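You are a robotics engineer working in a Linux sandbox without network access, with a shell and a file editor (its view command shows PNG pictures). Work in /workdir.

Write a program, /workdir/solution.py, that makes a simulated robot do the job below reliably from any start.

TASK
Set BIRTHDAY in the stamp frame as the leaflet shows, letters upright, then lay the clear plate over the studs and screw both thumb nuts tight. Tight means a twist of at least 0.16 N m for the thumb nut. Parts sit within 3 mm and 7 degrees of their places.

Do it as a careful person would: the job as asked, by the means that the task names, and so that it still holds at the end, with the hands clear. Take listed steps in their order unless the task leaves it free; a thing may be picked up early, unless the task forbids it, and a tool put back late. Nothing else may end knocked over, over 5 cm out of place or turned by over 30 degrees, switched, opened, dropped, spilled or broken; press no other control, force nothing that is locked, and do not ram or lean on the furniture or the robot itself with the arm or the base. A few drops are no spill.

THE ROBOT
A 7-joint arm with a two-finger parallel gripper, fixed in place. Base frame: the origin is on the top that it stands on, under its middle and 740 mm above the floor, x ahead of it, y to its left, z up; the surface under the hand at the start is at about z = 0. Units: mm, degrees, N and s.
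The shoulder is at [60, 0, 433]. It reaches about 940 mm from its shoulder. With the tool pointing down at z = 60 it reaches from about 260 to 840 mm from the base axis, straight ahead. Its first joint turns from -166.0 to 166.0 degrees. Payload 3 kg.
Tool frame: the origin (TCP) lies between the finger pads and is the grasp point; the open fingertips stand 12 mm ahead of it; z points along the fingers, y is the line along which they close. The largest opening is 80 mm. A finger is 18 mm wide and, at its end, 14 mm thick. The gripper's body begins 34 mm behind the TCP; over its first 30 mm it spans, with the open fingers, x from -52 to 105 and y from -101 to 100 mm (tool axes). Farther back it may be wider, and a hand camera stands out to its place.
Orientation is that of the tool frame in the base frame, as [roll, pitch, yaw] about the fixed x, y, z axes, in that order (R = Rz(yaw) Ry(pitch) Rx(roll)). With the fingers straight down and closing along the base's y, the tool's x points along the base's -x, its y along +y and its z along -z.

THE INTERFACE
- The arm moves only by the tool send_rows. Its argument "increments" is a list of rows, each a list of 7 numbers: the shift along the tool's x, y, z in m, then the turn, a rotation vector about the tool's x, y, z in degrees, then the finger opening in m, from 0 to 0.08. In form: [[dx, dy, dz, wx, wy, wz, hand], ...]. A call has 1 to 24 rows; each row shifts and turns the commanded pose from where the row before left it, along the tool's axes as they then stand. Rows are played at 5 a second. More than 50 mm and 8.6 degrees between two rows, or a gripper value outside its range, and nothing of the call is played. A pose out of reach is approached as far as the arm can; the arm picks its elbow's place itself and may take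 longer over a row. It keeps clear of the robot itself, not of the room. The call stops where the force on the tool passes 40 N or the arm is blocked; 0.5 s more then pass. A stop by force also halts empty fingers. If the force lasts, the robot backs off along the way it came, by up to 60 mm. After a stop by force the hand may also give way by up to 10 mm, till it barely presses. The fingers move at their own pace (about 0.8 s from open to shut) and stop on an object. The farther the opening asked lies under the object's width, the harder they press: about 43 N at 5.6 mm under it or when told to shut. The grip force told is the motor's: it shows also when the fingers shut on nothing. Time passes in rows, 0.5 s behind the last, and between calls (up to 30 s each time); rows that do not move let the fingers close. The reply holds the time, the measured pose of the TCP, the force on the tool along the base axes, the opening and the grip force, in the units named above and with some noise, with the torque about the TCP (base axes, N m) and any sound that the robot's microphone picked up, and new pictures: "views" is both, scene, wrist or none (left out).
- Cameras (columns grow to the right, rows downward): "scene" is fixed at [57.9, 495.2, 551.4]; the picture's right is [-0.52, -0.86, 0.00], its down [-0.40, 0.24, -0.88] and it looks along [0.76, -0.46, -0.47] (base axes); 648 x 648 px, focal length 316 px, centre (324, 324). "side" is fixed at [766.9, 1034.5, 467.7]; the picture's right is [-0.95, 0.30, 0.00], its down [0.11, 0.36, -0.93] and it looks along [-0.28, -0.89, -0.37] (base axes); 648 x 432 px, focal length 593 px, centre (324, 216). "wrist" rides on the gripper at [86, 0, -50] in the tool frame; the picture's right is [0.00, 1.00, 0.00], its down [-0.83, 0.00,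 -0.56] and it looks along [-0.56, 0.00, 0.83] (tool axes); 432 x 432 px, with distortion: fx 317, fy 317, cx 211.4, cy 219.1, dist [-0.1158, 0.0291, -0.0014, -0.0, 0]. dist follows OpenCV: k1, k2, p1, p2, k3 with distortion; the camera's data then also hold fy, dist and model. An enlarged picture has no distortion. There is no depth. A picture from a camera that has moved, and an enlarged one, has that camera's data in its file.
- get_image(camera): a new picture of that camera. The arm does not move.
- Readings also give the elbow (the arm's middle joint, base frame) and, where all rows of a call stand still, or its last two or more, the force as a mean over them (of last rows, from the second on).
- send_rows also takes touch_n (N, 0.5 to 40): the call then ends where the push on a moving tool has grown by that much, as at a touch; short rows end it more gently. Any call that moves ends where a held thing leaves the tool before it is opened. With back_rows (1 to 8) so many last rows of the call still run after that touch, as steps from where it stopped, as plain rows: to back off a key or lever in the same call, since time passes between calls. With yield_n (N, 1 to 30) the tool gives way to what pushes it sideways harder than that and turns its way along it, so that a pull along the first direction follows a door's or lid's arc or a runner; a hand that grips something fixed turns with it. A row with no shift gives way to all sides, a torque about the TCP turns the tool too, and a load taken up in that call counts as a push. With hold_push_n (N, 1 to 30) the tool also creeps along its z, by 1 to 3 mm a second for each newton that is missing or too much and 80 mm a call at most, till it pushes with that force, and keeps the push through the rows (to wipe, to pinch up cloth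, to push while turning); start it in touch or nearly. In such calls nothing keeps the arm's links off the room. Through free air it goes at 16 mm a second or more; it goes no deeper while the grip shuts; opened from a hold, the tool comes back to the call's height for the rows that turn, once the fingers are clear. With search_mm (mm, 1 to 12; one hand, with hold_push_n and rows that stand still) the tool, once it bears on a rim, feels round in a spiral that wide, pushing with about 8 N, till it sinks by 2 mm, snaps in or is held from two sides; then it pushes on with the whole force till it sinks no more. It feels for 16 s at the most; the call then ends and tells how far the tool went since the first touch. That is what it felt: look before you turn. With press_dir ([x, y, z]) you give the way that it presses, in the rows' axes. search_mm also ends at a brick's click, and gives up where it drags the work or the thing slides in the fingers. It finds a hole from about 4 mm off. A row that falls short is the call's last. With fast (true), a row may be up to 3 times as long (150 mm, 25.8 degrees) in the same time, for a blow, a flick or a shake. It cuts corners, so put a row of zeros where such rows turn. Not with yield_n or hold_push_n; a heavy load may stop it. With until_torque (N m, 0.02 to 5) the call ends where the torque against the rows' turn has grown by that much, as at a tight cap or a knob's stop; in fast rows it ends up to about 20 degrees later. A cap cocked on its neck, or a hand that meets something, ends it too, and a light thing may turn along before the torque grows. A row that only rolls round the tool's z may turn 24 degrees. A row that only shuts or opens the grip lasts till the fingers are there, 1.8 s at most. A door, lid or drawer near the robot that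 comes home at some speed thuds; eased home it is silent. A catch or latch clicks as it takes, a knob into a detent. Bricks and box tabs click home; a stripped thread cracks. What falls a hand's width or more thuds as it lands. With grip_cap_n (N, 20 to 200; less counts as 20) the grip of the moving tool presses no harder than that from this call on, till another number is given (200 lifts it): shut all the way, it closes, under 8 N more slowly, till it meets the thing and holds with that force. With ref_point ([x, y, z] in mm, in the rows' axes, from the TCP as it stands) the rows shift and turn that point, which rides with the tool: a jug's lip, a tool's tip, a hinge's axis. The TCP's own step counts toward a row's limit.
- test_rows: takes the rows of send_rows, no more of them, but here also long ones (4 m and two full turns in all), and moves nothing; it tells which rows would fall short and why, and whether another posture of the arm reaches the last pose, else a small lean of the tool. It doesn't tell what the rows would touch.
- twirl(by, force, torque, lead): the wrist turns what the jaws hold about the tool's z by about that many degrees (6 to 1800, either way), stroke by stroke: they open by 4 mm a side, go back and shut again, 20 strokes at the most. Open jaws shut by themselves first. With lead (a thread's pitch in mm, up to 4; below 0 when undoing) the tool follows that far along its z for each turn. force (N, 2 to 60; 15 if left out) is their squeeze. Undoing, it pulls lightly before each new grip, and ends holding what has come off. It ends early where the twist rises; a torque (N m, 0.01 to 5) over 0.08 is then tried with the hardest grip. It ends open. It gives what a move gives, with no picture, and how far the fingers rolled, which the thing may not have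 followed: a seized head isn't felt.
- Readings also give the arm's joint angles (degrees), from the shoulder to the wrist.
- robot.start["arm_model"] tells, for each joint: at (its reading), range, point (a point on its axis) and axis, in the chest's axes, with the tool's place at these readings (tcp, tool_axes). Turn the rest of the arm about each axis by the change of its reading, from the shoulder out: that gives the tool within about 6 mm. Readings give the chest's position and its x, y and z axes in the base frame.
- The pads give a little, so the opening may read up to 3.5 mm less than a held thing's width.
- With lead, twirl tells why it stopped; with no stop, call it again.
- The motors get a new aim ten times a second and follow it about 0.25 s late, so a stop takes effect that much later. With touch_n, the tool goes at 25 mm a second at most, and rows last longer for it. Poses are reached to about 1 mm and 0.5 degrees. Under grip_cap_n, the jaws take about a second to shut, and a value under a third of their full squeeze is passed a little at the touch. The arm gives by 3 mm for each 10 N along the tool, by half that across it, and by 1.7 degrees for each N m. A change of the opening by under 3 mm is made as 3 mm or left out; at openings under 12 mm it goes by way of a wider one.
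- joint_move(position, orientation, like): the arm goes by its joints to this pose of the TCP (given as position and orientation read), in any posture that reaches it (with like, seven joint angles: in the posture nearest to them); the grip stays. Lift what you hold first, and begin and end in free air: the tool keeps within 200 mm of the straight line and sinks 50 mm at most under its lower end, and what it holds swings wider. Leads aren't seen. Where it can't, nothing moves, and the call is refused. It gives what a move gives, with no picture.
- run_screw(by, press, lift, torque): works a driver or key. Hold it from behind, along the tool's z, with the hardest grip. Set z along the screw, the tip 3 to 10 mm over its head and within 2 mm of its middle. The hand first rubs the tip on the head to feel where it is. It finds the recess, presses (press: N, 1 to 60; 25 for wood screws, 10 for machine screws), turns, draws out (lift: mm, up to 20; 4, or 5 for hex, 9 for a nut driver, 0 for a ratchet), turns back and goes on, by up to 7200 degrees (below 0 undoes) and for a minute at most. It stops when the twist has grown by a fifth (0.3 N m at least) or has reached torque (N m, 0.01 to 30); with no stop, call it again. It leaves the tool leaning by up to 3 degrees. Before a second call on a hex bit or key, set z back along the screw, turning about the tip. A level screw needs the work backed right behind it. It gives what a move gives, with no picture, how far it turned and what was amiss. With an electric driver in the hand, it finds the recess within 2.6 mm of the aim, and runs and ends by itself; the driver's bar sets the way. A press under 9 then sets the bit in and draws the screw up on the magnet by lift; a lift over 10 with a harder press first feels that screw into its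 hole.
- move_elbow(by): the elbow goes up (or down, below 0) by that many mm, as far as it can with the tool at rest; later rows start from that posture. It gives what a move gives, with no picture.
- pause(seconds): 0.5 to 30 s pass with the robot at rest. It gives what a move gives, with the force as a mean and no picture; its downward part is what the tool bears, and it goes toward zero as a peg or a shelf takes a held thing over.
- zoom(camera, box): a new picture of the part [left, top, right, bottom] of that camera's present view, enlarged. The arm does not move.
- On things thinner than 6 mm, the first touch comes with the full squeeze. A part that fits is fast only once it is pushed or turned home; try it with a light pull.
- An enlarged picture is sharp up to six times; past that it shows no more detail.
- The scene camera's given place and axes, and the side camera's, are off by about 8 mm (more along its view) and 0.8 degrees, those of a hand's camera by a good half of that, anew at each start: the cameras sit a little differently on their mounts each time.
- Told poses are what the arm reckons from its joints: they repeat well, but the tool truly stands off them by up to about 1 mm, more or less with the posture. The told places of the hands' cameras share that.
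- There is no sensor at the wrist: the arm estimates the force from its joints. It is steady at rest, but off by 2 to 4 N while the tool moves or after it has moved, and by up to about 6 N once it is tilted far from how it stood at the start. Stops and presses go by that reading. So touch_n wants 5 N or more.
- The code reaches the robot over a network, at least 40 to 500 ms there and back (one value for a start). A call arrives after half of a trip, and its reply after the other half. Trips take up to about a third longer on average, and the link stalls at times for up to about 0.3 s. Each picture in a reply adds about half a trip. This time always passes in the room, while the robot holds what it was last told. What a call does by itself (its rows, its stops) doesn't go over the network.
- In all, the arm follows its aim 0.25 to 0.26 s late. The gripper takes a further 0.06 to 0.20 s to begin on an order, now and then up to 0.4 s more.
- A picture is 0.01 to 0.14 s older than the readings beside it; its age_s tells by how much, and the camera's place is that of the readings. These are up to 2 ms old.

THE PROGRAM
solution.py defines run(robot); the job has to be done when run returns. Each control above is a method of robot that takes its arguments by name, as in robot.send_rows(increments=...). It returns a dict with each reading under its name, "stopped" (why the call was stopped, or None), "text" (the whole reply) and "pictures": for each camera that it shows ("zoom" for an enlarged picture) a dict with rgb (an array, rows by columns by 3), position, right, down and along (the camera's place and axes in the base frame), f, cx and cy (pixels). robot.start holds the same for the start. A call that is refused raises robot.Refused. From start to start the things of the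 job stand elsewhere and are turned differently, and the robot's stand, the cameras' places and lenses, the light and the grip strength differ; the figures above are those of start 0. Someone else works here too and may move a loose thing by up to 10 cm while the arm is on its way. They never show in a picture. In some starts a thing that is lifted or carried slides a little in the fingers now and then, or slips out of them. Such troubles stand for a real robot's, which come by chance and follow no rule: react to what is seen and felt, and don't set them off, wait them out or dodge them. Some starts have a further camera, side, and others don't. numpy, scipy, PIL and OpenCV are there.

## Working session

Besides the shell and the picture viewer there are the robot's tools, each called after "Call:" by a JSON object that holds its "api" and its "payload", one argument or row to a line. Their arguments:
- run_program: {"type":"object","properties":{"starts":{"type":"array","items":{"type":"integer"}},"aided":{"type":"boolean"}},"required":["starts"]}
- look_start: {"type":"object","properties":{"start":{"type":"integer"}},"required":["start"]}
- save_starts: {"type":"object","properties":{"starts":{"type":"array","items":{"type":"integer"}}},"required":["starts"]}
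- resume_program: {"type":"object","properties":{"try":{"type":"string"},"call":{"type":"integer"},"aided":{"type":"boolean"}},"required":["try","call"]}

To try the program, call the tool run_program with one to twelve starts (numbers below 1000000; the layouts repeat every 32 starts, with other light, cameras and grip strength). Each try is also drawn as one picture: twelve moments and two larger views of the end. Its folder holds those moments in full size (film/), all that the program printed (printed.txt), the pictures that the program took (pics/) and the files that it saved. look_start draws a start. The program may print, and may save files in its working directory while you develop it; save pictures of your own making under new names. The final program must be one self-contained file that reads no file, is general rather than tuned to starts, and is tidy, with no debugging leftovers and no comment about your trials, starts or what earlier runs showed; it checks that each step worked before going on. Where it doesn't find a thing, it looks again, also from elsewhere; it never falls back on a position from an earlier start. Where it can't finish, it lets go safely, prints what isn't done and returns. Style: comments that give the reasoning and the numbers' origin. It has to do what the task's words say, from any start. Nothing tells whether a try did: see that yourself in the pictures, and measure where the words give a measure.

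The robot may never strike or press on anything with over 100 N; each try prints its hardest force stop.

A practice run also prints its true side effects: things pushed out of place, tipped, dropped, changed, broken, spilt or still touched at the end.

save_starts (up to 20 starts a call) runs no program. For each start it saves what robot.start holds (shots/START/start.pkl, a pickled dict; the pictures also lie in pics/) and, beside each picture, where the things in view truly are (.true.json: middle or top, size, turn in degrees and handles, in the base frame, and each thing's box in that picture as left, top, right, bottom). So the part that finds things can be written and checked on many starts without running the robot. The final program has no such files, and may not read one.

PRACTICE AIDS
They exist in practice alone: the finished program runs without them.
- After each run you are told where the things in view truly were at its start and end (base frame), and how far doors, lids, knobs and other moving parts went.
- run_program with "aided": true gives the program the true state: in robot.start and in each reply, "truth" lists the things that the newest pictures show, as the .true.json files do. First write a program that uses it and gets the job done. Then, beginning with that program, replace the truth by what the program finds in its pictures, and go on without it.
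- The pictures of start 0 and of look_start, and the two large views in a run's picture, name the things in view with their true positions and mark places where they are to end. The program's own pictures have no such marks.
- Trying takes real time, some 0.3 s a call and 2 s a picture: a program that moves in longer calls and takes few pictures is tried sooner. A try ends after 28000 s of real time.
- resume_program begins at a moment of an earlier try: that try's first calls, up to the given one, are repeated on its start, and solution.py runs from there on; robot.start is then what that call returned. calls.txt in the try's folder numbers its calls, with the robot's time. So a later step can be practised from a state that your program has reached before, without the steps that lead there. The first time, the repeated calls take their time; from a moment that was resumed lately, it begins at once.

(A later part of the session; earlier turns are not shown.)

Call:
{"api": "run_program", "payload": {
  "starts": [112,113,114,115,116,117,118,119,134,137,140,141]
}}

```text
start 112: the program ran to its end; ended at 1320 s after 815 calls; force stops 0; side effects: none; picture: runs/065_start112/film.png
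truly, at the start (base frame, mm): teal letter peg middle [523.0, 530.0, 17.0], turned 59.0 degrees; red letter peg middle [474.0, 109.0, 17.0], turned 60.0 degrees; pink letter peg middle [392.0, 270.0, 17.0], turned 48.0 degrees; green letter peg middle [427.0, 61.0, 17.0], turned 152.0 degrees; purple letter peg middle [534.0, 168.0, 17.0], turned -18.0 degrees; yellow letter peg middle [750.0, 339.0, 17.0], turned -138.0 degrees; orange letter peg middle [411.0, 235.0, 17.0], turned -142.0 degrees; blue letter peg middle [360.0, 396.0, 17.0], turned 173.0 degrees; clear clamp plate middle [638.0, 171.0, 21.0], turned -135.0 degrees; thumb nut middle [773.0, 374.0, 7.0], turned 142.0 degrees; thumb nut middle [520.0, 87.0, 16.0], turned 99.0 degrees; stamp frame middle [444.0, 154.0, 34.0], turned -135.0 degrees; grey letter peg middle [654.0, 339.0, 23.0], turned -135.0 degrees; letter rack middle [631.0, 362.0, 9.0], turned -135.0 degrees; brown letter peg middle [636.0, 414.0, 23.0], turned -135.0 degrees; clamp board middle [599.0, 132.0, 9.0], turned -135.0 degrees
truly, at the end (base frame, mm): teal letter peg middle [438.0, 147.0, 25.0], turned -135.0 degrees; red letter peg middle [486.0, 196.0, 25.0], turned -135.0 degrees; pink letter peg middle [402.0, 111.0, 25.0], turned -135.0 degrees; green letter peg middle [450.0, 160.0, 25.0], turned -135.0 degrees; purple letter peg middle [414.0, 124.0, 25.0], turned -135.0 degrees; yellow letter peg middle [462.0, 171.0, 25.0], turned -135.0 degrees; orange letter peg middle [474.0, 184.0, 25.0], turned -135.0 degrees; blue letter peg middle [426.0, 136.0, 25.0], turned -135.0 degrees; clear clamp plate middle [444.0, 153.0, 44.0], turned -135.0 degrees; thumb nut middle [505.0, 214.0, 54.0], turned -54.0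 degrees; thumb nut middle [383.0, 93.0, 54.0], turned 103.0 degrees; stamp frame middle [444.0, 153.0, 34.0], turned -135.0 degrees; clamp board middle [599.0, 132.0, 9.0], turned -135.0 degrees; grey letter peg middle [654.0, 339.0, 23.0], turned -135.0 degrees; letter rack middle [631.0, 362.0, 9.0], turned -135.0 degrees; brown letter peg middle [636.0, 414.0, 23.0], turned -135.0 degrees
The first nut is tight: the pads slipped on it at about 0.21 N m.
The second nut is tight: the pads slipped on it at about 0.22 N m.
BIRTHDAY is set, the plate is on and both nuts are tight.

start 113: the program ran to its end; ended at 1154 s after 705 calls; force stops 0; side effects: none; picture: runs/065_start113/film.png
truly, at the start (base frame, mm): teal letter peg middle [694.0, 209.0, 17.0], turned -113.0 degrees; red letter peg middle [481.0, 34.0, 17.0], turned -147.0 degrees; pink letter peg middle [628.0, 5.0, 17.0], turned 116.0 degrees; green letter peg middle [413.0, 206.0, 17.0], turned -152.0 degrees; purple letter peg middle [392.0, 133.0, 17.0], turned -72.0 degrees; yellow letter peg middle [727.0, -27.0, 17.0], turned -71.0 degrees; orange letter peg middle [697.0, 50.0, 17.0], turned 161.0 degrees; blue letter peg middle [533.0, -16.0, 17.0], turned 25.0 degrees; clear clamp plate middle [707.0, 305.0, 21.0], turned -5.0 degrees; thumb nut middle [444.0, 299.0, 7.0], turned 73.0 degrees; thumb nut middle [761.0, 88.0, 7.0], turned 8.0 degrees
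truly, at the end (base frame, mm): teal letter peg middle [837.0, 155.0, 25.0], turned 0.0 degrees; red letter peg middle [769.0, 154.0, 25.0], turned 0.0 degrees; pink letter peg middle [888.0, 155.0, 25.0], turned 0.0 degrees; green letter peg middle [820.0, 155.0, 25.0], turned 0.0 degrees; purple letter peg middle [871.0, 155.0, 25.0], turned 0.0 degrees; yellow letter peg middle [803.0, 155.0, 25.0], turned 0.0 degrees; orange letter peg middle [786.0, 155.0, 25.0], turned 1.0 degrees; blue letter peg middle [854.0, 155.0, 25.0], turned 0.0 degrees; clear clamp plate middle [828.0, 154.0, 44.0], turned -180.0 degrees; thumb nut middle [914.0, 155.0, 54.0], turned 29.0 degrees; thumb nut middle [742.0, 155.0, 54.0], turned -79.0 degrees; stamp frame middle [828.0, 155.0, 34.0], turned 0.0 degrees; clamp board middle [761.0, 300.0, 9.0], turned -5.0 degrees; grey letter peg middle [548.0, 173.0, 23.0], turned 0.0 degrees; letter rack middle [548.0, 140.0, 9.0], turned 0.0 degrees; birthday stamp leaflet middle [715.0, 469.0, 133.0], turned -1.0 degrees
The first nut is tight: the pads slipped on it at about 0.30 N m.
The second nut is tight: the pads slipped on it at about 0.30 N m.
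BIRTHDAY is set, the plate is on and both nuts are tight.

start 114: the program ran to its end; ended at 1402 s after 857 calls; force stops 0; side effects: none; picture: runs/065_start114/film.png
truly, at the start (base frame, mm): teal letter peg middle [596.0, 507.0, 17.0], turned 152.0 degrees; red letter peg middle [624.0, 420.0, 17.0], turned -124.0 degrees; pink letter peg middle [310.0, 433.0, 17.0], turned -82.0 degrees; green letter peg middle [572.0, 286.0, 17.0], turned 8.0 degrees; purple letter peg middle [346.0, 307.0, 17.0], turned -97.0 degrees; yellow letter peg middle [432.0, 695.0, 17.0], turned -57.0 degrees; orange letter peg middle [549.0, 405.0, 17.0], turned -172.0 degrees; blue letter peg middle [503.0, 305.0, 17.0], turned 121.0 degrees; clear clamp plate middle [406.0, 567.0, 21.0], turned 46.0 degrees; thumb nut middle [361.0, 618.0, 7.0], turned 135.0 degrees; thumb nut middle [489.0, 585.0, 10.0], turned 13.0 degrees
truly, at the end (base frame, mm): teal letter peg middle [623.0, 630.0, 25.0], turned 45.0 degrees; red letter peg middle [575.0, 583.0, 25.0], turned 44.0 degrees; pink letter peg middle [660.0, 666.0, 25.0], turned 45.0 degrees; green letter peg middle [611.0, 618.0, 25.0], turned 45.0 degrees; purple letter peg middle [648.0, 654.0, 25.0], turned 45.0 degrees; yellow letter peg middle [599.0, 606.0, 25.0], turned 45.0 degrees; orange letter peg middle [587.0, 594.0, 25.0], turned 44.0 degrees; blue letter peg middle [636.0, 642.0, 25.0], turned 45.0 degrees; clear clamp plate middle [616.0, 624.0, 44.0], turned 45.0 degrees; thumb nut middle [678.0, 685.0, 54.0], turned 30.0 degrees; thumb nut middle [556.0, 564.0, 54.0], turned -60.0 degrees; stamp frame middle [617.0, 624.0, 34.0], turned 45.0 degrees; clamp board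 middle [445.0, 606.0, 9.0], turned 46.0 degrees; grey letter peg middle [406.0, 439.0, 23.0], turned 45.0 degrees; letter rack middle [430.0, 415.0, 9.0], turned 45.0 degrees; brown letter peg middle [424.0, 367.0, 24.0], turned 41.0 degrees
Trying again, since the arm was stopped: stopped in row 8: the held thing left the tool; the commanded pose is now the measured one.
Trying again, since the frame has moved.
The first nut is tight: the pads slipped on it at about 0.27 N m.
Trying again, since the frame has left the fingers.
Trying again, since the second nut met something on its way down.
The second nut is tight: the pads slipped on it at about 0.27 N m.
BIRTHDAY is set, the plate is on and both nuts are tight.

start 115: the program ran to its end; ended at 1326 s after 790 calls; force stops 0; side effects: none; picture: runs/065_start115/film.png
truly, at the start (base frame, mm): teal letter peg middle [454.0, -83.0, 17.0], turned 56.0 degrees; red letter peg middle [442.0, -10.0, 17.0], turned -121.0 degrees; pink letter peg middle [415.0, 226.0, 17.0], turned -33.0 degrees; green letter peg middle [458.0, -128.0, 17.0], turned 33.0 degrees; purple letter peg middle [625.0, 80.0, 8.0], turned -2.0 degrees; yellow letter peg middle [643.0, 24.0, 17.0], turned 50.0 degrees; orange letter peg middle [367.0, 209.0, 17.0], turned -103.0 degrees; blue letter peg middle [500.0, -73.0, 17.0], turned 49.0 degrees; clear clamp plate middle [580.0, 242.0, 21.0], turned -2.0 degrees; thumb nut middle [567.0, -87.0, 7.0], turned -173.0 degrees; thumb nut middle [722.0, 174.0, 7.0], turned -31.0 degrees; grey letter peg middle [498.0, 123.0, 23.0], turned 0.0 degrees; letter rack middle [498.0, 90.0, 9.0], turned 0.0 degrees; brown letter peg middle [458.0, 57.0, 23.0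], turned 0.0 degrees; clamp board middle [635.0, 240.0, 9.0], turned -2.0 degrees; birthday stamp leaflet middle [620.0, 409.0, 133.0], turned 1.0 degrees
truly, at the end (base frame, mm): teal letter peg middle [786.0, 105.0, 25.0], turned -1.0 degrees; red letter peg middle [718.0, 105.0, 25.0], turned 0.0 degrees; pink letter peg middle [838.0, 104.0, 25.0], turned 0.0 degrees; green letter peg middle [769.0, 105.0, 25.0], turned 0.0 degrees; purple letter peg middle [821.0, 105.0, 25.0], turned 0.0 degrees; yellow letter peg middle [752.0, 105.0, 25.0], turned 0.0 degrees; orange letter peg middle [735.0, 105.0, 25.0], turned 0.0 degrees; blue letter peg middle [804.0, 105.0, 25.0], turned 0.0 degrees; clear clamp plate middle [778.0, 104.0, 44.0], turned 179.0 degrees; thumb nut middle [692.0, 105.0, 54.0], turned 168.0 degrees; thumb nut middle [864.0, 104.0, 54.0], turned 73.0 degrees; stamp frame middle [778.0, 105.0, 34.0], turned 0.0 degrees; green brush head middle [1083.0, 235.0, 34.0], turned 180.0 degrees; brush stand middle [1118.0, 105.0, 20.0], turned 0.0 degrees; clamp board middle [635.0, 240.0, 9.0], turned -2.0 degrees; red brush head middle [1130.0, 235.0, 34.0], turned 180.0 degrees
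The peg A has slid in the fingers.
The peg A has slid in the fingers.
The first nut is tight: the pads slipped on it at about 0.30 N m.
The second nut is tight: the pads slipped on it at about 0.26 N m.
BIRTHDAY is set, the plate is on and both nuts are tight.

start 116: the program ran to its end; ended at 1251 s after 760 calls; force stops 0; side effects: none; picture: runs/065_start116/film.png
truly, at the start (base frame, mm): teal letter peg middle [239.0, 738.0, 17.0], turned -55.0 degrees; red letter peg middle [303.0, 450.0, 17.0], turned -117.0 degrees; pink letter peg middle [136.0, 698.0, 17.0], turned -83.0 degrees; green letter peg middle [68.0, 565.0, 17.0], turned -25.0 degrees; purple letter peg middle [150.0, 657.0, 17.0], turned 175.0 degrees; yellow letter peg middle [325.0, 728.0, 17.0], turned 130.0 degrees; orange letter peg middle [34.0, 460.0, 17.0], turned 129.0 degrees; blue letter peg middle [106.0, 306.0, 17.0], turned -100.0 degrees; clear clamp plate middle [380.0, 508.0, 21.0], turned -90.0 degrees; thumb nut middle [191.0, 352.0, 7.0], turned -119.0 degrees; thumb nut middle [442.0, 533.0, 7.0], turned 174.0 degrees; birthday stamp leaflet middle [576.0, 415.0, 133.0], turned -89.0 degrees; clamp board middle [380.0, 453.0, 9.0], turned -90.0 degrees; stamp frame middle [255.0, 323.0, 34.0], turned -90.0 degrees; grey letter peg middle [273.0, 603.0, 23.0], turned -90.0 degrees; letter rack middle [240.0, 603.0, 9.0], turned -90.0 degrees
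truly, at the end (base frame, mm): teal letter peg middle [255.0, 314.0, 25.0], turned -90.0 degrees; red letter peg middle [255.0, 382.0, 25.0], turned -90.0 degrees; pink letter peg middle [255.0, 263.0, 25.0], turned -90.0 degrees; green letter peg middle [255.0, 331.0, 25.0], turned -90.0 degrees; purple letter peg middle [255.0, 280.0, 25.0], turned -90.0 degrees; yellow letter peg middle [255.0, 348.0, 25.0], turned -89.0 degrees; orange letter peg middle [255.0, 365.0, 25.0], turned -90.0 degrees; blue letter peg middle [255.0, 297.0, 25.0], turned -90.0 degrees; clear clamp plate middle [255.0, 324.0, 44.0], turned -91.0 degrees; thumb nut middle [255.0, 237.0, 54.0], turned -90.0 degrees; thumb nut middle [255.0, 409.0, 54.0], turned -148.0 degrees; stamp frame middle [255.0, 323.0, 34.0], turned -90.0 degrees; clamp board middle [380.0, 452.0, 9.0], turned -90.0 degrees; grey letter peg middle [273.0, 603.0, 23.0], turned -90.0 degrees; letter rack middle [240.0, 603.0, 9.0], turned -90.0 degrees; brown letter peg middle [207.0, 643.0, 23.0], turned -90.0 degrees
The first nut is tight: the pads slipped on it at about 0.26 N m.
The second nut is tight: the pads slipped on it at about 0.26 N m.
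BIRTHDAY is set, the plate is on and both nuts are tight.

start 117: the program ran to its end; ended at 1433 s after 892 calls; force stops 0; side effects: none; picture: runs/065_start117/film.png
truly, at the start (base frame, mm): teal letter peg middle [682.0, 303.0, 17.0], turned -11.0 degrees; red letter peg middle [560.0, 210.0, 10.0], turned 17.0 degrees; pink letter peg middle [587.0, 565.0, 17.0], turned -166.0 degrees; green letter peg middle [507.0, 506.0, 17.0], turned 176.0 degrees; purple letter peg middle [543.0, 414.0, 17.0], turned 65.0 degrees; yellow letter peg middle [759.0, 435.0, 17.0], turned -57.0 degrees; orange letter peg middle [363.0, 294.0, 17.0], turned -3.0 degrees; blue letter peg middle [470.0, 309.0, 17.0], turned 176.0 degrees; clear clamp plate middle [682.0, 195.0, 21.0], turned -134.0 degrees; thumb nut middle [776.0, 338.0, 7.0], turned 51.0 degrees; thumb nut middle [428.0, -66.0, 7.0], turned 102.0 degrees
truly, at the end (base frame, mm): teal letter peg middle [438.0, 148.0, 25.0], turned -135.0 degrees; red letter peg middle [486.0, 196.0, 25.0], turned -135.0 degrees; pink letter peg middle [401.0, 112.0, 25.0], turned -135.0 degrees; green letter peg middle [450.0, 160.0, 25.0], turned -135.0 degrees; purple letter peg middle [414.0, 124.0, 25.0], turned -135.0 degrees; yellow letter peg middle [462.0, 172.0, 25.0], turned -134.0 degrees; orange letter peg middle [474.0, 184.0, 25.0], turned -135.0 degrees; blue letter peg middle [426.0, 136.0, 25.0], turned -135.0 degrees; clear clamp plate middle [444.0, 154.0, 44.0], turned -136.0 degrees; thumb nut middle [383.0, 93.0, 54.0], turned -124.0 degrees; thumb nut middle [505.0, 215.0, 54.0], turned -13.0 degrees; stamp frame middle [444.0, 154.0, 34.0], turned -135.0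 degrees; clamp board middle [644.0, 156.0, 9.0], turned -134.0 degrees; grey letter peg middle [654.0, 339.0, 23.0], turned -135.0 degrees; letter rack middle [631.0, 362.0, 9.0], turned -135.0 degrees; brown letter peg middle [636.0, 414.0, 23.0], turned -135.0 degrees
The peg B has slid in the fingers.
The first nut is tight: the pads slipped on it at about 0.29 N m.
The second nut is tight: the pads slipped on it at about 0.30 N m.
BIRTHDAY is set, the plate is on and both nuts are tight.

start 118: the program ran to its end; ended at 1420 s after 838 calls; force stops 0; side effects: none; picture: runs/065_start118/film.png
truly, at the start (base frame, mm): teal letter peg middle [334.0, 652.0, 17.0], turned 109.0 degrees; red letter peg middle [389.0, 677.0, 17.0], turned -118.0 degrees; pink letter peg middle [80.0, 422.0, 17.0], turned 129.0 degrees; green letter peg middle [132.0, 606.0, 17.0], turned -21.0 degrees; purple letter peg middle [317.0, 434.0, 17.0], turned 105.0 degrees; yellow letter peg middle [375.0, 590.0, 17.0], turned -108.0 degrees; orange letter peg middle [315.0, 557.0, 17.0], turned -117.0 degrees; blue letter peg middle [151.0, 374.0, 17.0], turned 99.0 degrees; clear clamp plate middle [390.0, 430.0, 21.0], turned -92.0 degrees; thumb nut middle [93.0, 369.0, 7.0], turned -58.0 degrees; thumb nut middle [380.0, 132.0, 7.0], turned 146.0 degrees; brown letter peg middle [207.0, 593.0, 23.0], turned -90.0 degrees; letter rack middle [240.0, 553.0, 9.0], turned -90.0 degrees; grey letter peg middle [273.0, 553.0, 23.0], turned -90.0 degrees; stamp frame middle [255.0, 273.0, 34.0], turned -90.0 degrees; clamp board middle [388.0, 376.0, 9.0], turned -92.0 degrees
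truly, at the end (base frame, mm): teal letter peg middle [255.0, 265.0, 25.0], turned -90.0 degrees; red letter peg middle [255.0, 333.0, 25.0], turned -91.0 degrees; pink letter peg middle [254.0, 214.0, 25.0], turned -90.0 degrees; green letter peg middle [255.0, 282.0, 25.0], turned -90.0 degrees; purple letter peg middle [255.0, 231.0, 25.0], turned -90.0 degrees; yellow letter peg middle [255.0, 299.0, 25.0], turned -90.0 degrees; orange letter peg middle [255.0, 316.0, 25.0], turned -90.0 degrees; blue letter peg middle [254.0, 248.0, 25.0], turned -90.0 degrees; clear clamp plate middle [255.0, 273.0, 44.0], turned -90.0 degrees; thumb nut middle [255.0, 359.0, 54.0], turned -31.0 degrees; thumb nut middle [255.0, 187.0, 54.0], turned -172.0 degrees; stamp frame middle [255.0, 273.0, 34.0], turned -90.0 degrees; clamp board middle [388.0, 376.0, 9.0], turned -92.0 degrees; grey letter peg middle [273.0, 553.0, 23.0], turned -90.0 degrees; letter rack middle [240.0, 553.0, 9.0], turned -90.0 degrees; brown letter peg middle [207.0, 593.0, 23.0], turned -90.0 degrees
Trying again, since the arm was stopped: stopped in row 9: the held thing left the tool; the commanded pose is now the measured one.
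The peg Y has slid in the fingers.
The plate has slid in the fingers.
The first nut is tight: the pads slipped on it at about 0.26 N m.
The second nut is tight: the pads slipped on it at about 0.24 N m.
BIRTHDAY is set, the plate is on and both nuts are tight.

start 119: the program ran to its end; ended at 1491 s after 891 calls; force stops 0; side effects: none; picture: runs/065_start119/film.png
truly, at the start (base frame, mm): teal letter peg middle [609.0, -133.0, 17.0], turned 79.0 degrees; red letter peg middle [476.0, -96.0, 17.0], turned -176.0 degrees; pink letter peg middle [837.0, 47.0, 17.0], turned -111.0 degrees; green letter peg middle [826.0, -37.0, 17.0], turned 83.0 degrees; purple letter peg middle [335.0, 207.0, 17.0], turned 57.0 degrees; yellow letter peg middle [436.0, 267.0, 17.0], turned -16.0 degrees; orange letter peg middle [401.0, 259.0, 17.0], turned 171.0 degrees; blue letter peg middle [631.0, 157.0, 17.0], turned -45.0 degrees; clear clamp plate middle [592.0, 230.0, 21.0], turned 0.0 degrees; thumb nut middle [712.0, -19.0, 7.0], turned -87.0 degrees; thumb nut middle [780.0, 275.0, 11.0], turned 120.0 degrees; grey letter peg middle [497.0, 123.0, 23.0], turned 0.0 degrees; brown letter peg middle [457.0, 57.0, 23.0], turned 0.0 degrees; letter rack middle [497.0, 90.0, 9.0], turned 0.0 degrees; clamp board middle [647.0, 230.0, 9.0], turned 0.0 degrees; birthday stamp leaflet middle [709.0, 400.0, 133.0], turned 1.0 degrees
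truly, at the end (base frame, mm): teal letter peg middle [786.0, 105.0, 25.0], turned 0.0 degrees; red letter peg middle [718.0, 106.0, 25.0], turned 0.0 degrees; pink letter peg middle [837.0, 105.0, 25.0], turned 0.0 degrees; green letter peg middle [769.0, 105.0, 25.0], turned 0.0 degrees; purple letter peg middle [820.0, 105.0, 25.0], turned 0.0 degrees; yellow letter peg middle [752.0, 105.0, 25.0], turned 0.0 degrees; orange letter peg middle [735.0, 105.0, 25.0], turned 0.0 degrees; blue letter peg middle [803.0, 105.0, 25.0], turned 0.0 degrees; clear clamp plate middle [777.0, 105.0, 44.0], turned 0.0 degrees; thumb nut middle [691.0, 105.0, 54.0], turned -112.0 degrees; thumb nut middle [863.0, 105.0, 54.0], turned 134.0 degrees; stamp frame middle [777.0, 105.0, 34.0], turned 0.0 degrees; green brush head middle [1083.0, 235.0, 34.0], turned 180.0 degrees; brush stand middle [1118.0, 105.0, 20.0], turned 0.0 degrees; clamp board middle [647.0, 230.0, 9.0], turned 0.0 degrees; red brush head middle [1130.0, 235.0, 34.0], turned 180.0 degrees
The peg H has slid in the fingers.
The plate has slid in the fingers.
The first nut is tight: the pads slipped on it at about 0.29 N m.
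Trying again, since the second nut does not go in.
The second nut has slid in the fingers.
The second nut is tight: the pads slipped on it at about 0.29 N m.
BIRTHDAY is set, the plate is on and both nuts are tight.

start 134: the program ran to its end; ended at 1196 s after 765 calls; force stops 0; side effects: none; picture: runs/065_start134/film.png
truly, at the start (base frame, mm): teal letter peg middle [164.0, 436.0, 17.0], turned -144.0 degrees; red letter peg middle [538.0, 389.0, 17.0], turned 52.0 degrees; pink letter peg middle [399.0, 311.0, 17.0], turned -148.0 degrees; green letter peg middle [205.0, 376.0, 17.0], turned 6.0 degrees; purple letter peg middle [556.0, 487.0, 17.0], turned -87.0 degrees; yellow letter peg middle [234.0, 315.0, 17.0], turned 86.0 degrees; orange letter peg middle [519.0, 436.0, 17.0], turned -60.0 degrees; blue letter peg middle [463.0, 316.0, 17.0], turned -14.0 degrees; clear clamp plate middle [327.0, 582.0, 21.0], turned 45.0 degrees; thumb nut middle [460.0, 631.0, 7.0], turned -167.0 degrees; thumb nut middle [287.0, 612.0, 7.0], turned 110.0 degrees; brown letter peg middle [354.0, 364.0, 23.0], turned 45.0 degrees; grey letter peg middle [336.0, 439.0, 23.0], turned 45.0 degrees; letter rack middle [359.0, 415.0, 9.0], turned 45.0 degrees; clamp board middle [366.0, 620.0, 9.0], turned 45.0 degrees; birthday stamp leaflet middle [230.0, 744.0, 133.0], turned 44.0 degrees
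truly, at the end (base frame, mm): teal letter peg middle [553.0, 630.0, 25.0], turned 45.0 degrees; red letter peg middle [505.0, 582.0, 25.0], turned 45.0 degrees; pink letter peg middle [589.0, 666.0, 25.0], turned 45.0 degrees; green letter peg middle [541.0, 618.0, 25.0], turned 45.0 degrees; purple letter peg middle [577.0, 654.0, 25.0], turned 45.0 degrees; yellow letter peg middle [529.0, 606.0, 25.0], turned 45.0 degrees; orange letter peg middle [517.0, 594.0, 25.0], turned 45.0 degrees; blue letter peg middle [565.0, 642.0, 25.0], turned 45.0 degrees; clear clamp plate middle [547.0, 623.0, 44.0], turned 45.0 degrees; thumb nut middle [485.0, 563.0, 54.0], turned 86.0 degrees; thumb nut middle [607.0, 685.0, 54.0], turned -12.0 degrees; stamp frame middle [546.0, 624.0, 34.0], turned 45.0 degrees; clamp board middle [366.0, 620.0, 9.0], turned 45.0 degrees; grey letter peg middle [336.0, 439.0, 23.0], turned 45.0 degrees; letter rack middle [359.0, 415.0, 9.0], turned 45.0 degrees; birthday stamp leaflet middle [230.0, 744.0, 133.0], turned 44.0 degrees
The peg I has slid in the fingers.
The peg H has slid in the fingers.
The first nut is tight: the pads slipped on it at about 0.29 N m.
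The second nut has slid in the fingers.
The second nut is tight: the pads slipped on it at about 0.27 N m.
Trying again, since the arm was stopped: stopped in row 1: the held thing left the tool; the commanded pose is now the measured one.
BIRTHDAY is set, the plate is on and both nuts are tight.

start 137: the program ran to its end; ended at 1414 s after 800 calls; force stops 0; side effects: none; picture: runs/065_start137/film.png
truly, at the start (base frame, mm): teal letter peg middle [135.0, 438.0, 17.0], turned -59.0 degrees; red letter peg middle [58.0, 619.0, 17.0], turned 126.0 degrees; pink letter peg middle [364.0, 728.0, 17.0], turned 103.0 degrees; green letter peg middle [257.0, 425.0, 17.0], turned 127.0 degrees; purple letter peg middle [222.0, 779.0, 17.0], turned -67.0 degrees; yellow letter peg middle [-18.0, 734.0, 17.0], turned 31.0 degrees; orange letter peg middle [264.0, 566.0, 17.0], turned 145.0 degrees; blue letter peg middle [31.0, 734.0, 17.0], turned 162.0 degrees; clear clamp plate middle [330.0, 558.0, 21.0], turned -90.0 degrees; thumb nut middle [51.0, 493.0, 7.0], turned 146.0 degrees; thumb nut middle [278.0, 255.0, 7.0], turned -74.0 degrees; stamp frame middle [205.0, 373.0, 34.0], turned -90.0 degrees; brown letter peg middle [157.0, 693.0, 23.0], turned -90.0 degrees; letter rack middle [190.0, 653.0, 9.0], turned -90.0 degrees; grey letter peg middle [223.0, 653.0, 23.0], turned -90.0 degrees
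truly, at the end (base frame, mm): teal letter peg middle [205.0, 364.0, 25.0], turned -90.0 degrees; red letter peg middle [205.0, 432.0, 25.0], turned -90.0 degrees; pink letter peg middle [204.0, 313.0, 25.0], turned -90.0 degrees; green letter peg middle [205.0, 381.0, 25.0], turned -90.0 degrees; purple letter peg middle [204.0, 330.0, 25.0], turned -90.0 degrees; yellow letter peg middle [205.0, 398.0, 25.0], turned -90.0 degrees; orange letter peg middle [205.0, 415.0, 25.0], turned -90.0 degrees; blue letter peg middle [204.0, 347.0, 25.0], turned -90.0 degrees; clear clamp plate middle [205.0, 372.0, 44.0], turned -91.0 degrees; thumb nut middle [205.0, 459.0, 54.0], turned 167.0 degrees; thumb nut middle [204.0, 287.0, 54.0], turned -28.0 degrees; stamp frame middle [205.0, 373.0, 34.0], turned -90.0 degrees; clamp board middle [330.0, 503.0, 9.0], turned -90.0 degrees; grey letter peg middle [223.0, 653.0, 23.0], turned -90.0 degrees; letter rack middle [190.0, 653.0, 9.0], turned -90.0 degrees; brown letter peg middle [157.0, 693.0, 23.0], turned -90.0 degrees
The peg A has slid in the fingers.
The first nut is tight: the pads slipped on it at about 0.28 N m.
The second nut has slid in the fingers.
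The second nut is tight: the pads slipped on it at about 0.31 N m.
BIRTHDAY is set, the plate is on and both nuts are tight.

start 140: the program ran to its end; ended at 1355 s after 828 calls; force stops 0; side effects: none; picture: runs/065_start140/film.png
truly, at the start (base frame, mm): teal letter peg middle [382.0, -387.0, 17.0], turned -108.0 degrees; red letter peg middle [427.0, -354.0, 17.0], turned -161.0 degrees; pink letter peg middle [257.0, -241.0, 17.0], turned -109.0 degrees; green letter peg middle [60.0, -664.0, 17.0], turned 113.0 degrees; purple letter peg middle [216.0, -306.0, 17.0], turned -145.0 degrees; yellow letter peg middle [262.0, -341.0, 17.0], turned 129.0 degrees; orange letter peg middle [107.0, -190.0, 17.0], turned 24.0 degrees; blue letter peg middle [71.0, -435.0, 17.0], turned 80.0 degrees; clear clamp plate middle [61.0, -540.0, 21.0], turned 135.0 degrees; thumb nut middle [-44.0, -399.0, 16.0], turned -4.0 degrees; thumb nut middle [19.0, -407.0, 7.0], turned -146.0 degrees; birthday stamp leaflet middle [-162.0, -536.0, 133.0], turned 134.0 degrees; clamp board middle [22.0, -501.0, 9.0], turned 135.0 degrees; stamp frame middle [12.0, -302.0, 34.0], turned 135.0 degrees; grey letter peg middle [198.0, -513.0, 23.0], turned 135.0 degrees; letter rack middle [221.0, -490.0, 9.0], turned 135.0 degrees
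truly, at the end (base frame, mm): teal letter peg middle [7.0, -297.0, 25.0], turned 134.0 degrees; red letter peg middle [54.0, -345.0, 25.0], turned 135.0 degrees; pink letter peg middle [-29.0, -260.0, 25.0], turned 134.0 degrees; green letter peg middle [18.0, -309.0, 25.0], turned 135.0 degrees; purple letter peg middle [-17.0, -272.0, 25.0], turned 135.0 degrees; yellow letter peg middle [31.0, -321.0, 25.0], turned 135.0 degrees; orange letter peg middle [42.0, -333.0, 25.0], turned 135.0 degrees; blue letter peg middle [-5.0, -284.0, 25.0], turned 135.0 degrees; clear clamp plate middle [13.0, -303.0, 44.0], turned 135.0 degrees; thumb nut middle [73.0, -364.0, 54.0], turned -114.0 degrees; thumb nut middle [-48.0, -241.0, 54.0], turned -106.0 degrees; stamp frame middle [13.0, -303.0, 34.0], turned 135.0 degrees; clamp board middle [22.0, -501.0, 9.0], turned 135.0 degrees; grey letter peg middle [198.0, -513.0, 23.0], turned 135.0 degrees; letter rack middle [221.0, -490.0, 9.0], turned 135.0 degrees; brown letter peg middle [273.0, -495.0, 23.0], turned 135.0 degrees
The first nut is tight: the pads slipped on it at about 0.25 N m.
The second nut is tight: the pads slipped on it at about 0.26 N m.
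BIRTHDAY is set, the plate is on and both nuts are tight.

start 141: the program ran to its end; ended at 1190 s after 717 calls; force stops 0; side effects: none; picture: runs/065_start141/film.png
truly, at the start (base frame, mm): teal letter peg middle [221.0, 411.0, 17.0], turned -124.0 degrees; red letter peg middle [487.0, 214.0, 17.0], turned -23.0 degrees; pink letter peg middle [542.0, 570.0, 17.0], turned -75.0 degrees; green letter peg middle [251.0, 326.0, 17.0], turned 1.0 degrees; purple letter peg middle [520.0, 95.0, 17.0], turned -151.0 degrees; yellow letter peg middle [607.0, 278.0, 17.0], turned 154.0 degrees; orange letter peg middle [478.0, 494.0, 17.0], turned -55.0 degrees; blue letter peg middle [661.0, 295.0, 17.0], turned 7.0 degrees; clear clamp plate middle [413.0, 546.0, 21.0], turned 44.0 degrees; thumb nut middle [516.0, 533.0, 7.0], turned 111.0 degrees; thumb nut middle [642.0, 397.0, 7.0], turned 68.0 degrees; grey letter peg middle [406.0, 368.0, 23.0], turned 45.0 degrees; birthday stamp leaflet middle [373.0, 741.0, 133.0], turned 49.0 degrees
truly, at the end (base frame, mm): teal letter peg middle [624.0, 559.0, 25.0], turned 45.0 degrees; red letter peg middle [575.0, 511.0, 25.0], turned 45.0 degrees; pink letter peg middle [660.0, 595.0, 25.0], turned 45.0 degrees; green letter peg middle [612.0, 547.0, 25.0], turned 45.0 degrees; purple letter peg middle [648.0, 583.0, 25.0], turned 45.0 degrees; yellow letter peg middle [600.0, 535.0, 25.0], turned 45.0 degrees; orange letter peg middle [587.0, 523.0, 25.0], turned 45.0 degrees; blue letter peg middle [636.0, 571.0, 25.0], turned 45.0 degrees; clear clamp plate middle [618.0, 552.0, 44.0], turned -135.0 degrees; thumb nut middle [556.0, 492.0, 54.0], turned 3.0 degrees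; thumb nut middle [678.0, 614.0, 54.0], turned -101.0 degrees; stamp frame middle [617.0, 553.0, 34.0], turned 45.0 degrees; clamp board middle [453.0, 584.0, 9.0], turned 44.0 degrees; birthday stamp leaflet middle [373.0, 741.0, 133.0], turned 49.0 degrees; grey letter peg middle [406.0, 368.0, 23.0], turned 45.0 degrees; letter rack middle [430.0, 345.0, 9.0], turned 45.0 degrees
The first nut is tight: the pads slipped on it at about 0.27 N m.
The second nut is tight: the pads slipped on it at about 0.28 N m.
BIRTHDAY is set, the plate is on and both nuts are tight.
```

```bash
cd /workdir && cmp solution.py final_065.py && echo same && wc -l solution.py && python -m py_compile solution.py && echo ok && grep -nE "open\(|pickle|np\.load|imread|imwrite|truth" solution.py | head; ls runs | grep ^065
```

```text
same
2854 solution.py
ok
065_start112
065_start113
065_start114
065_start115
065_start116
065_start117
065_start118
065_start119
065_start134
065_start137
065_start140
065_start141
```

View /workdir/runs/065_start114/film.png

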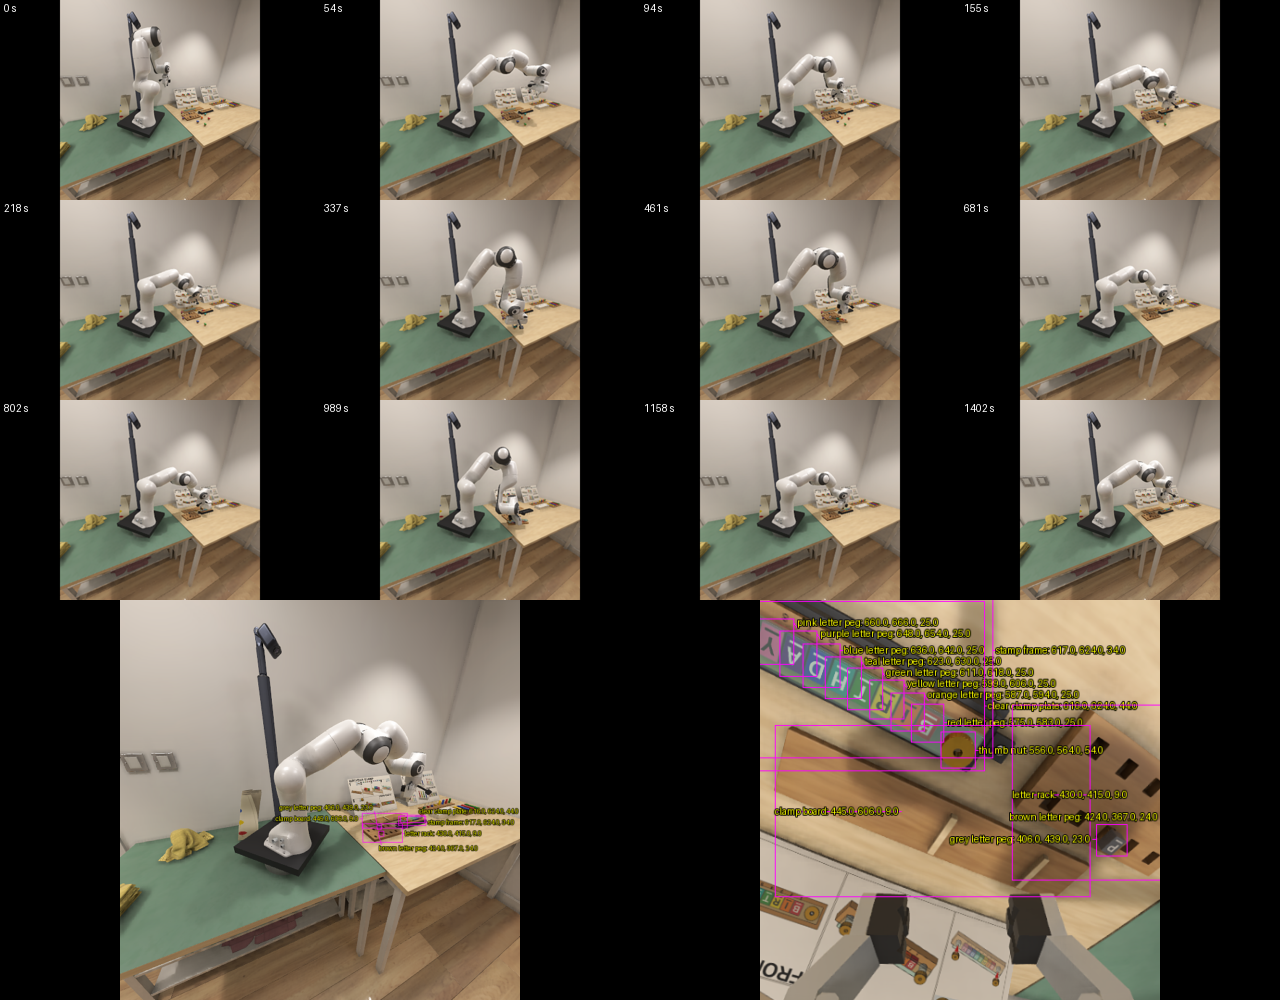

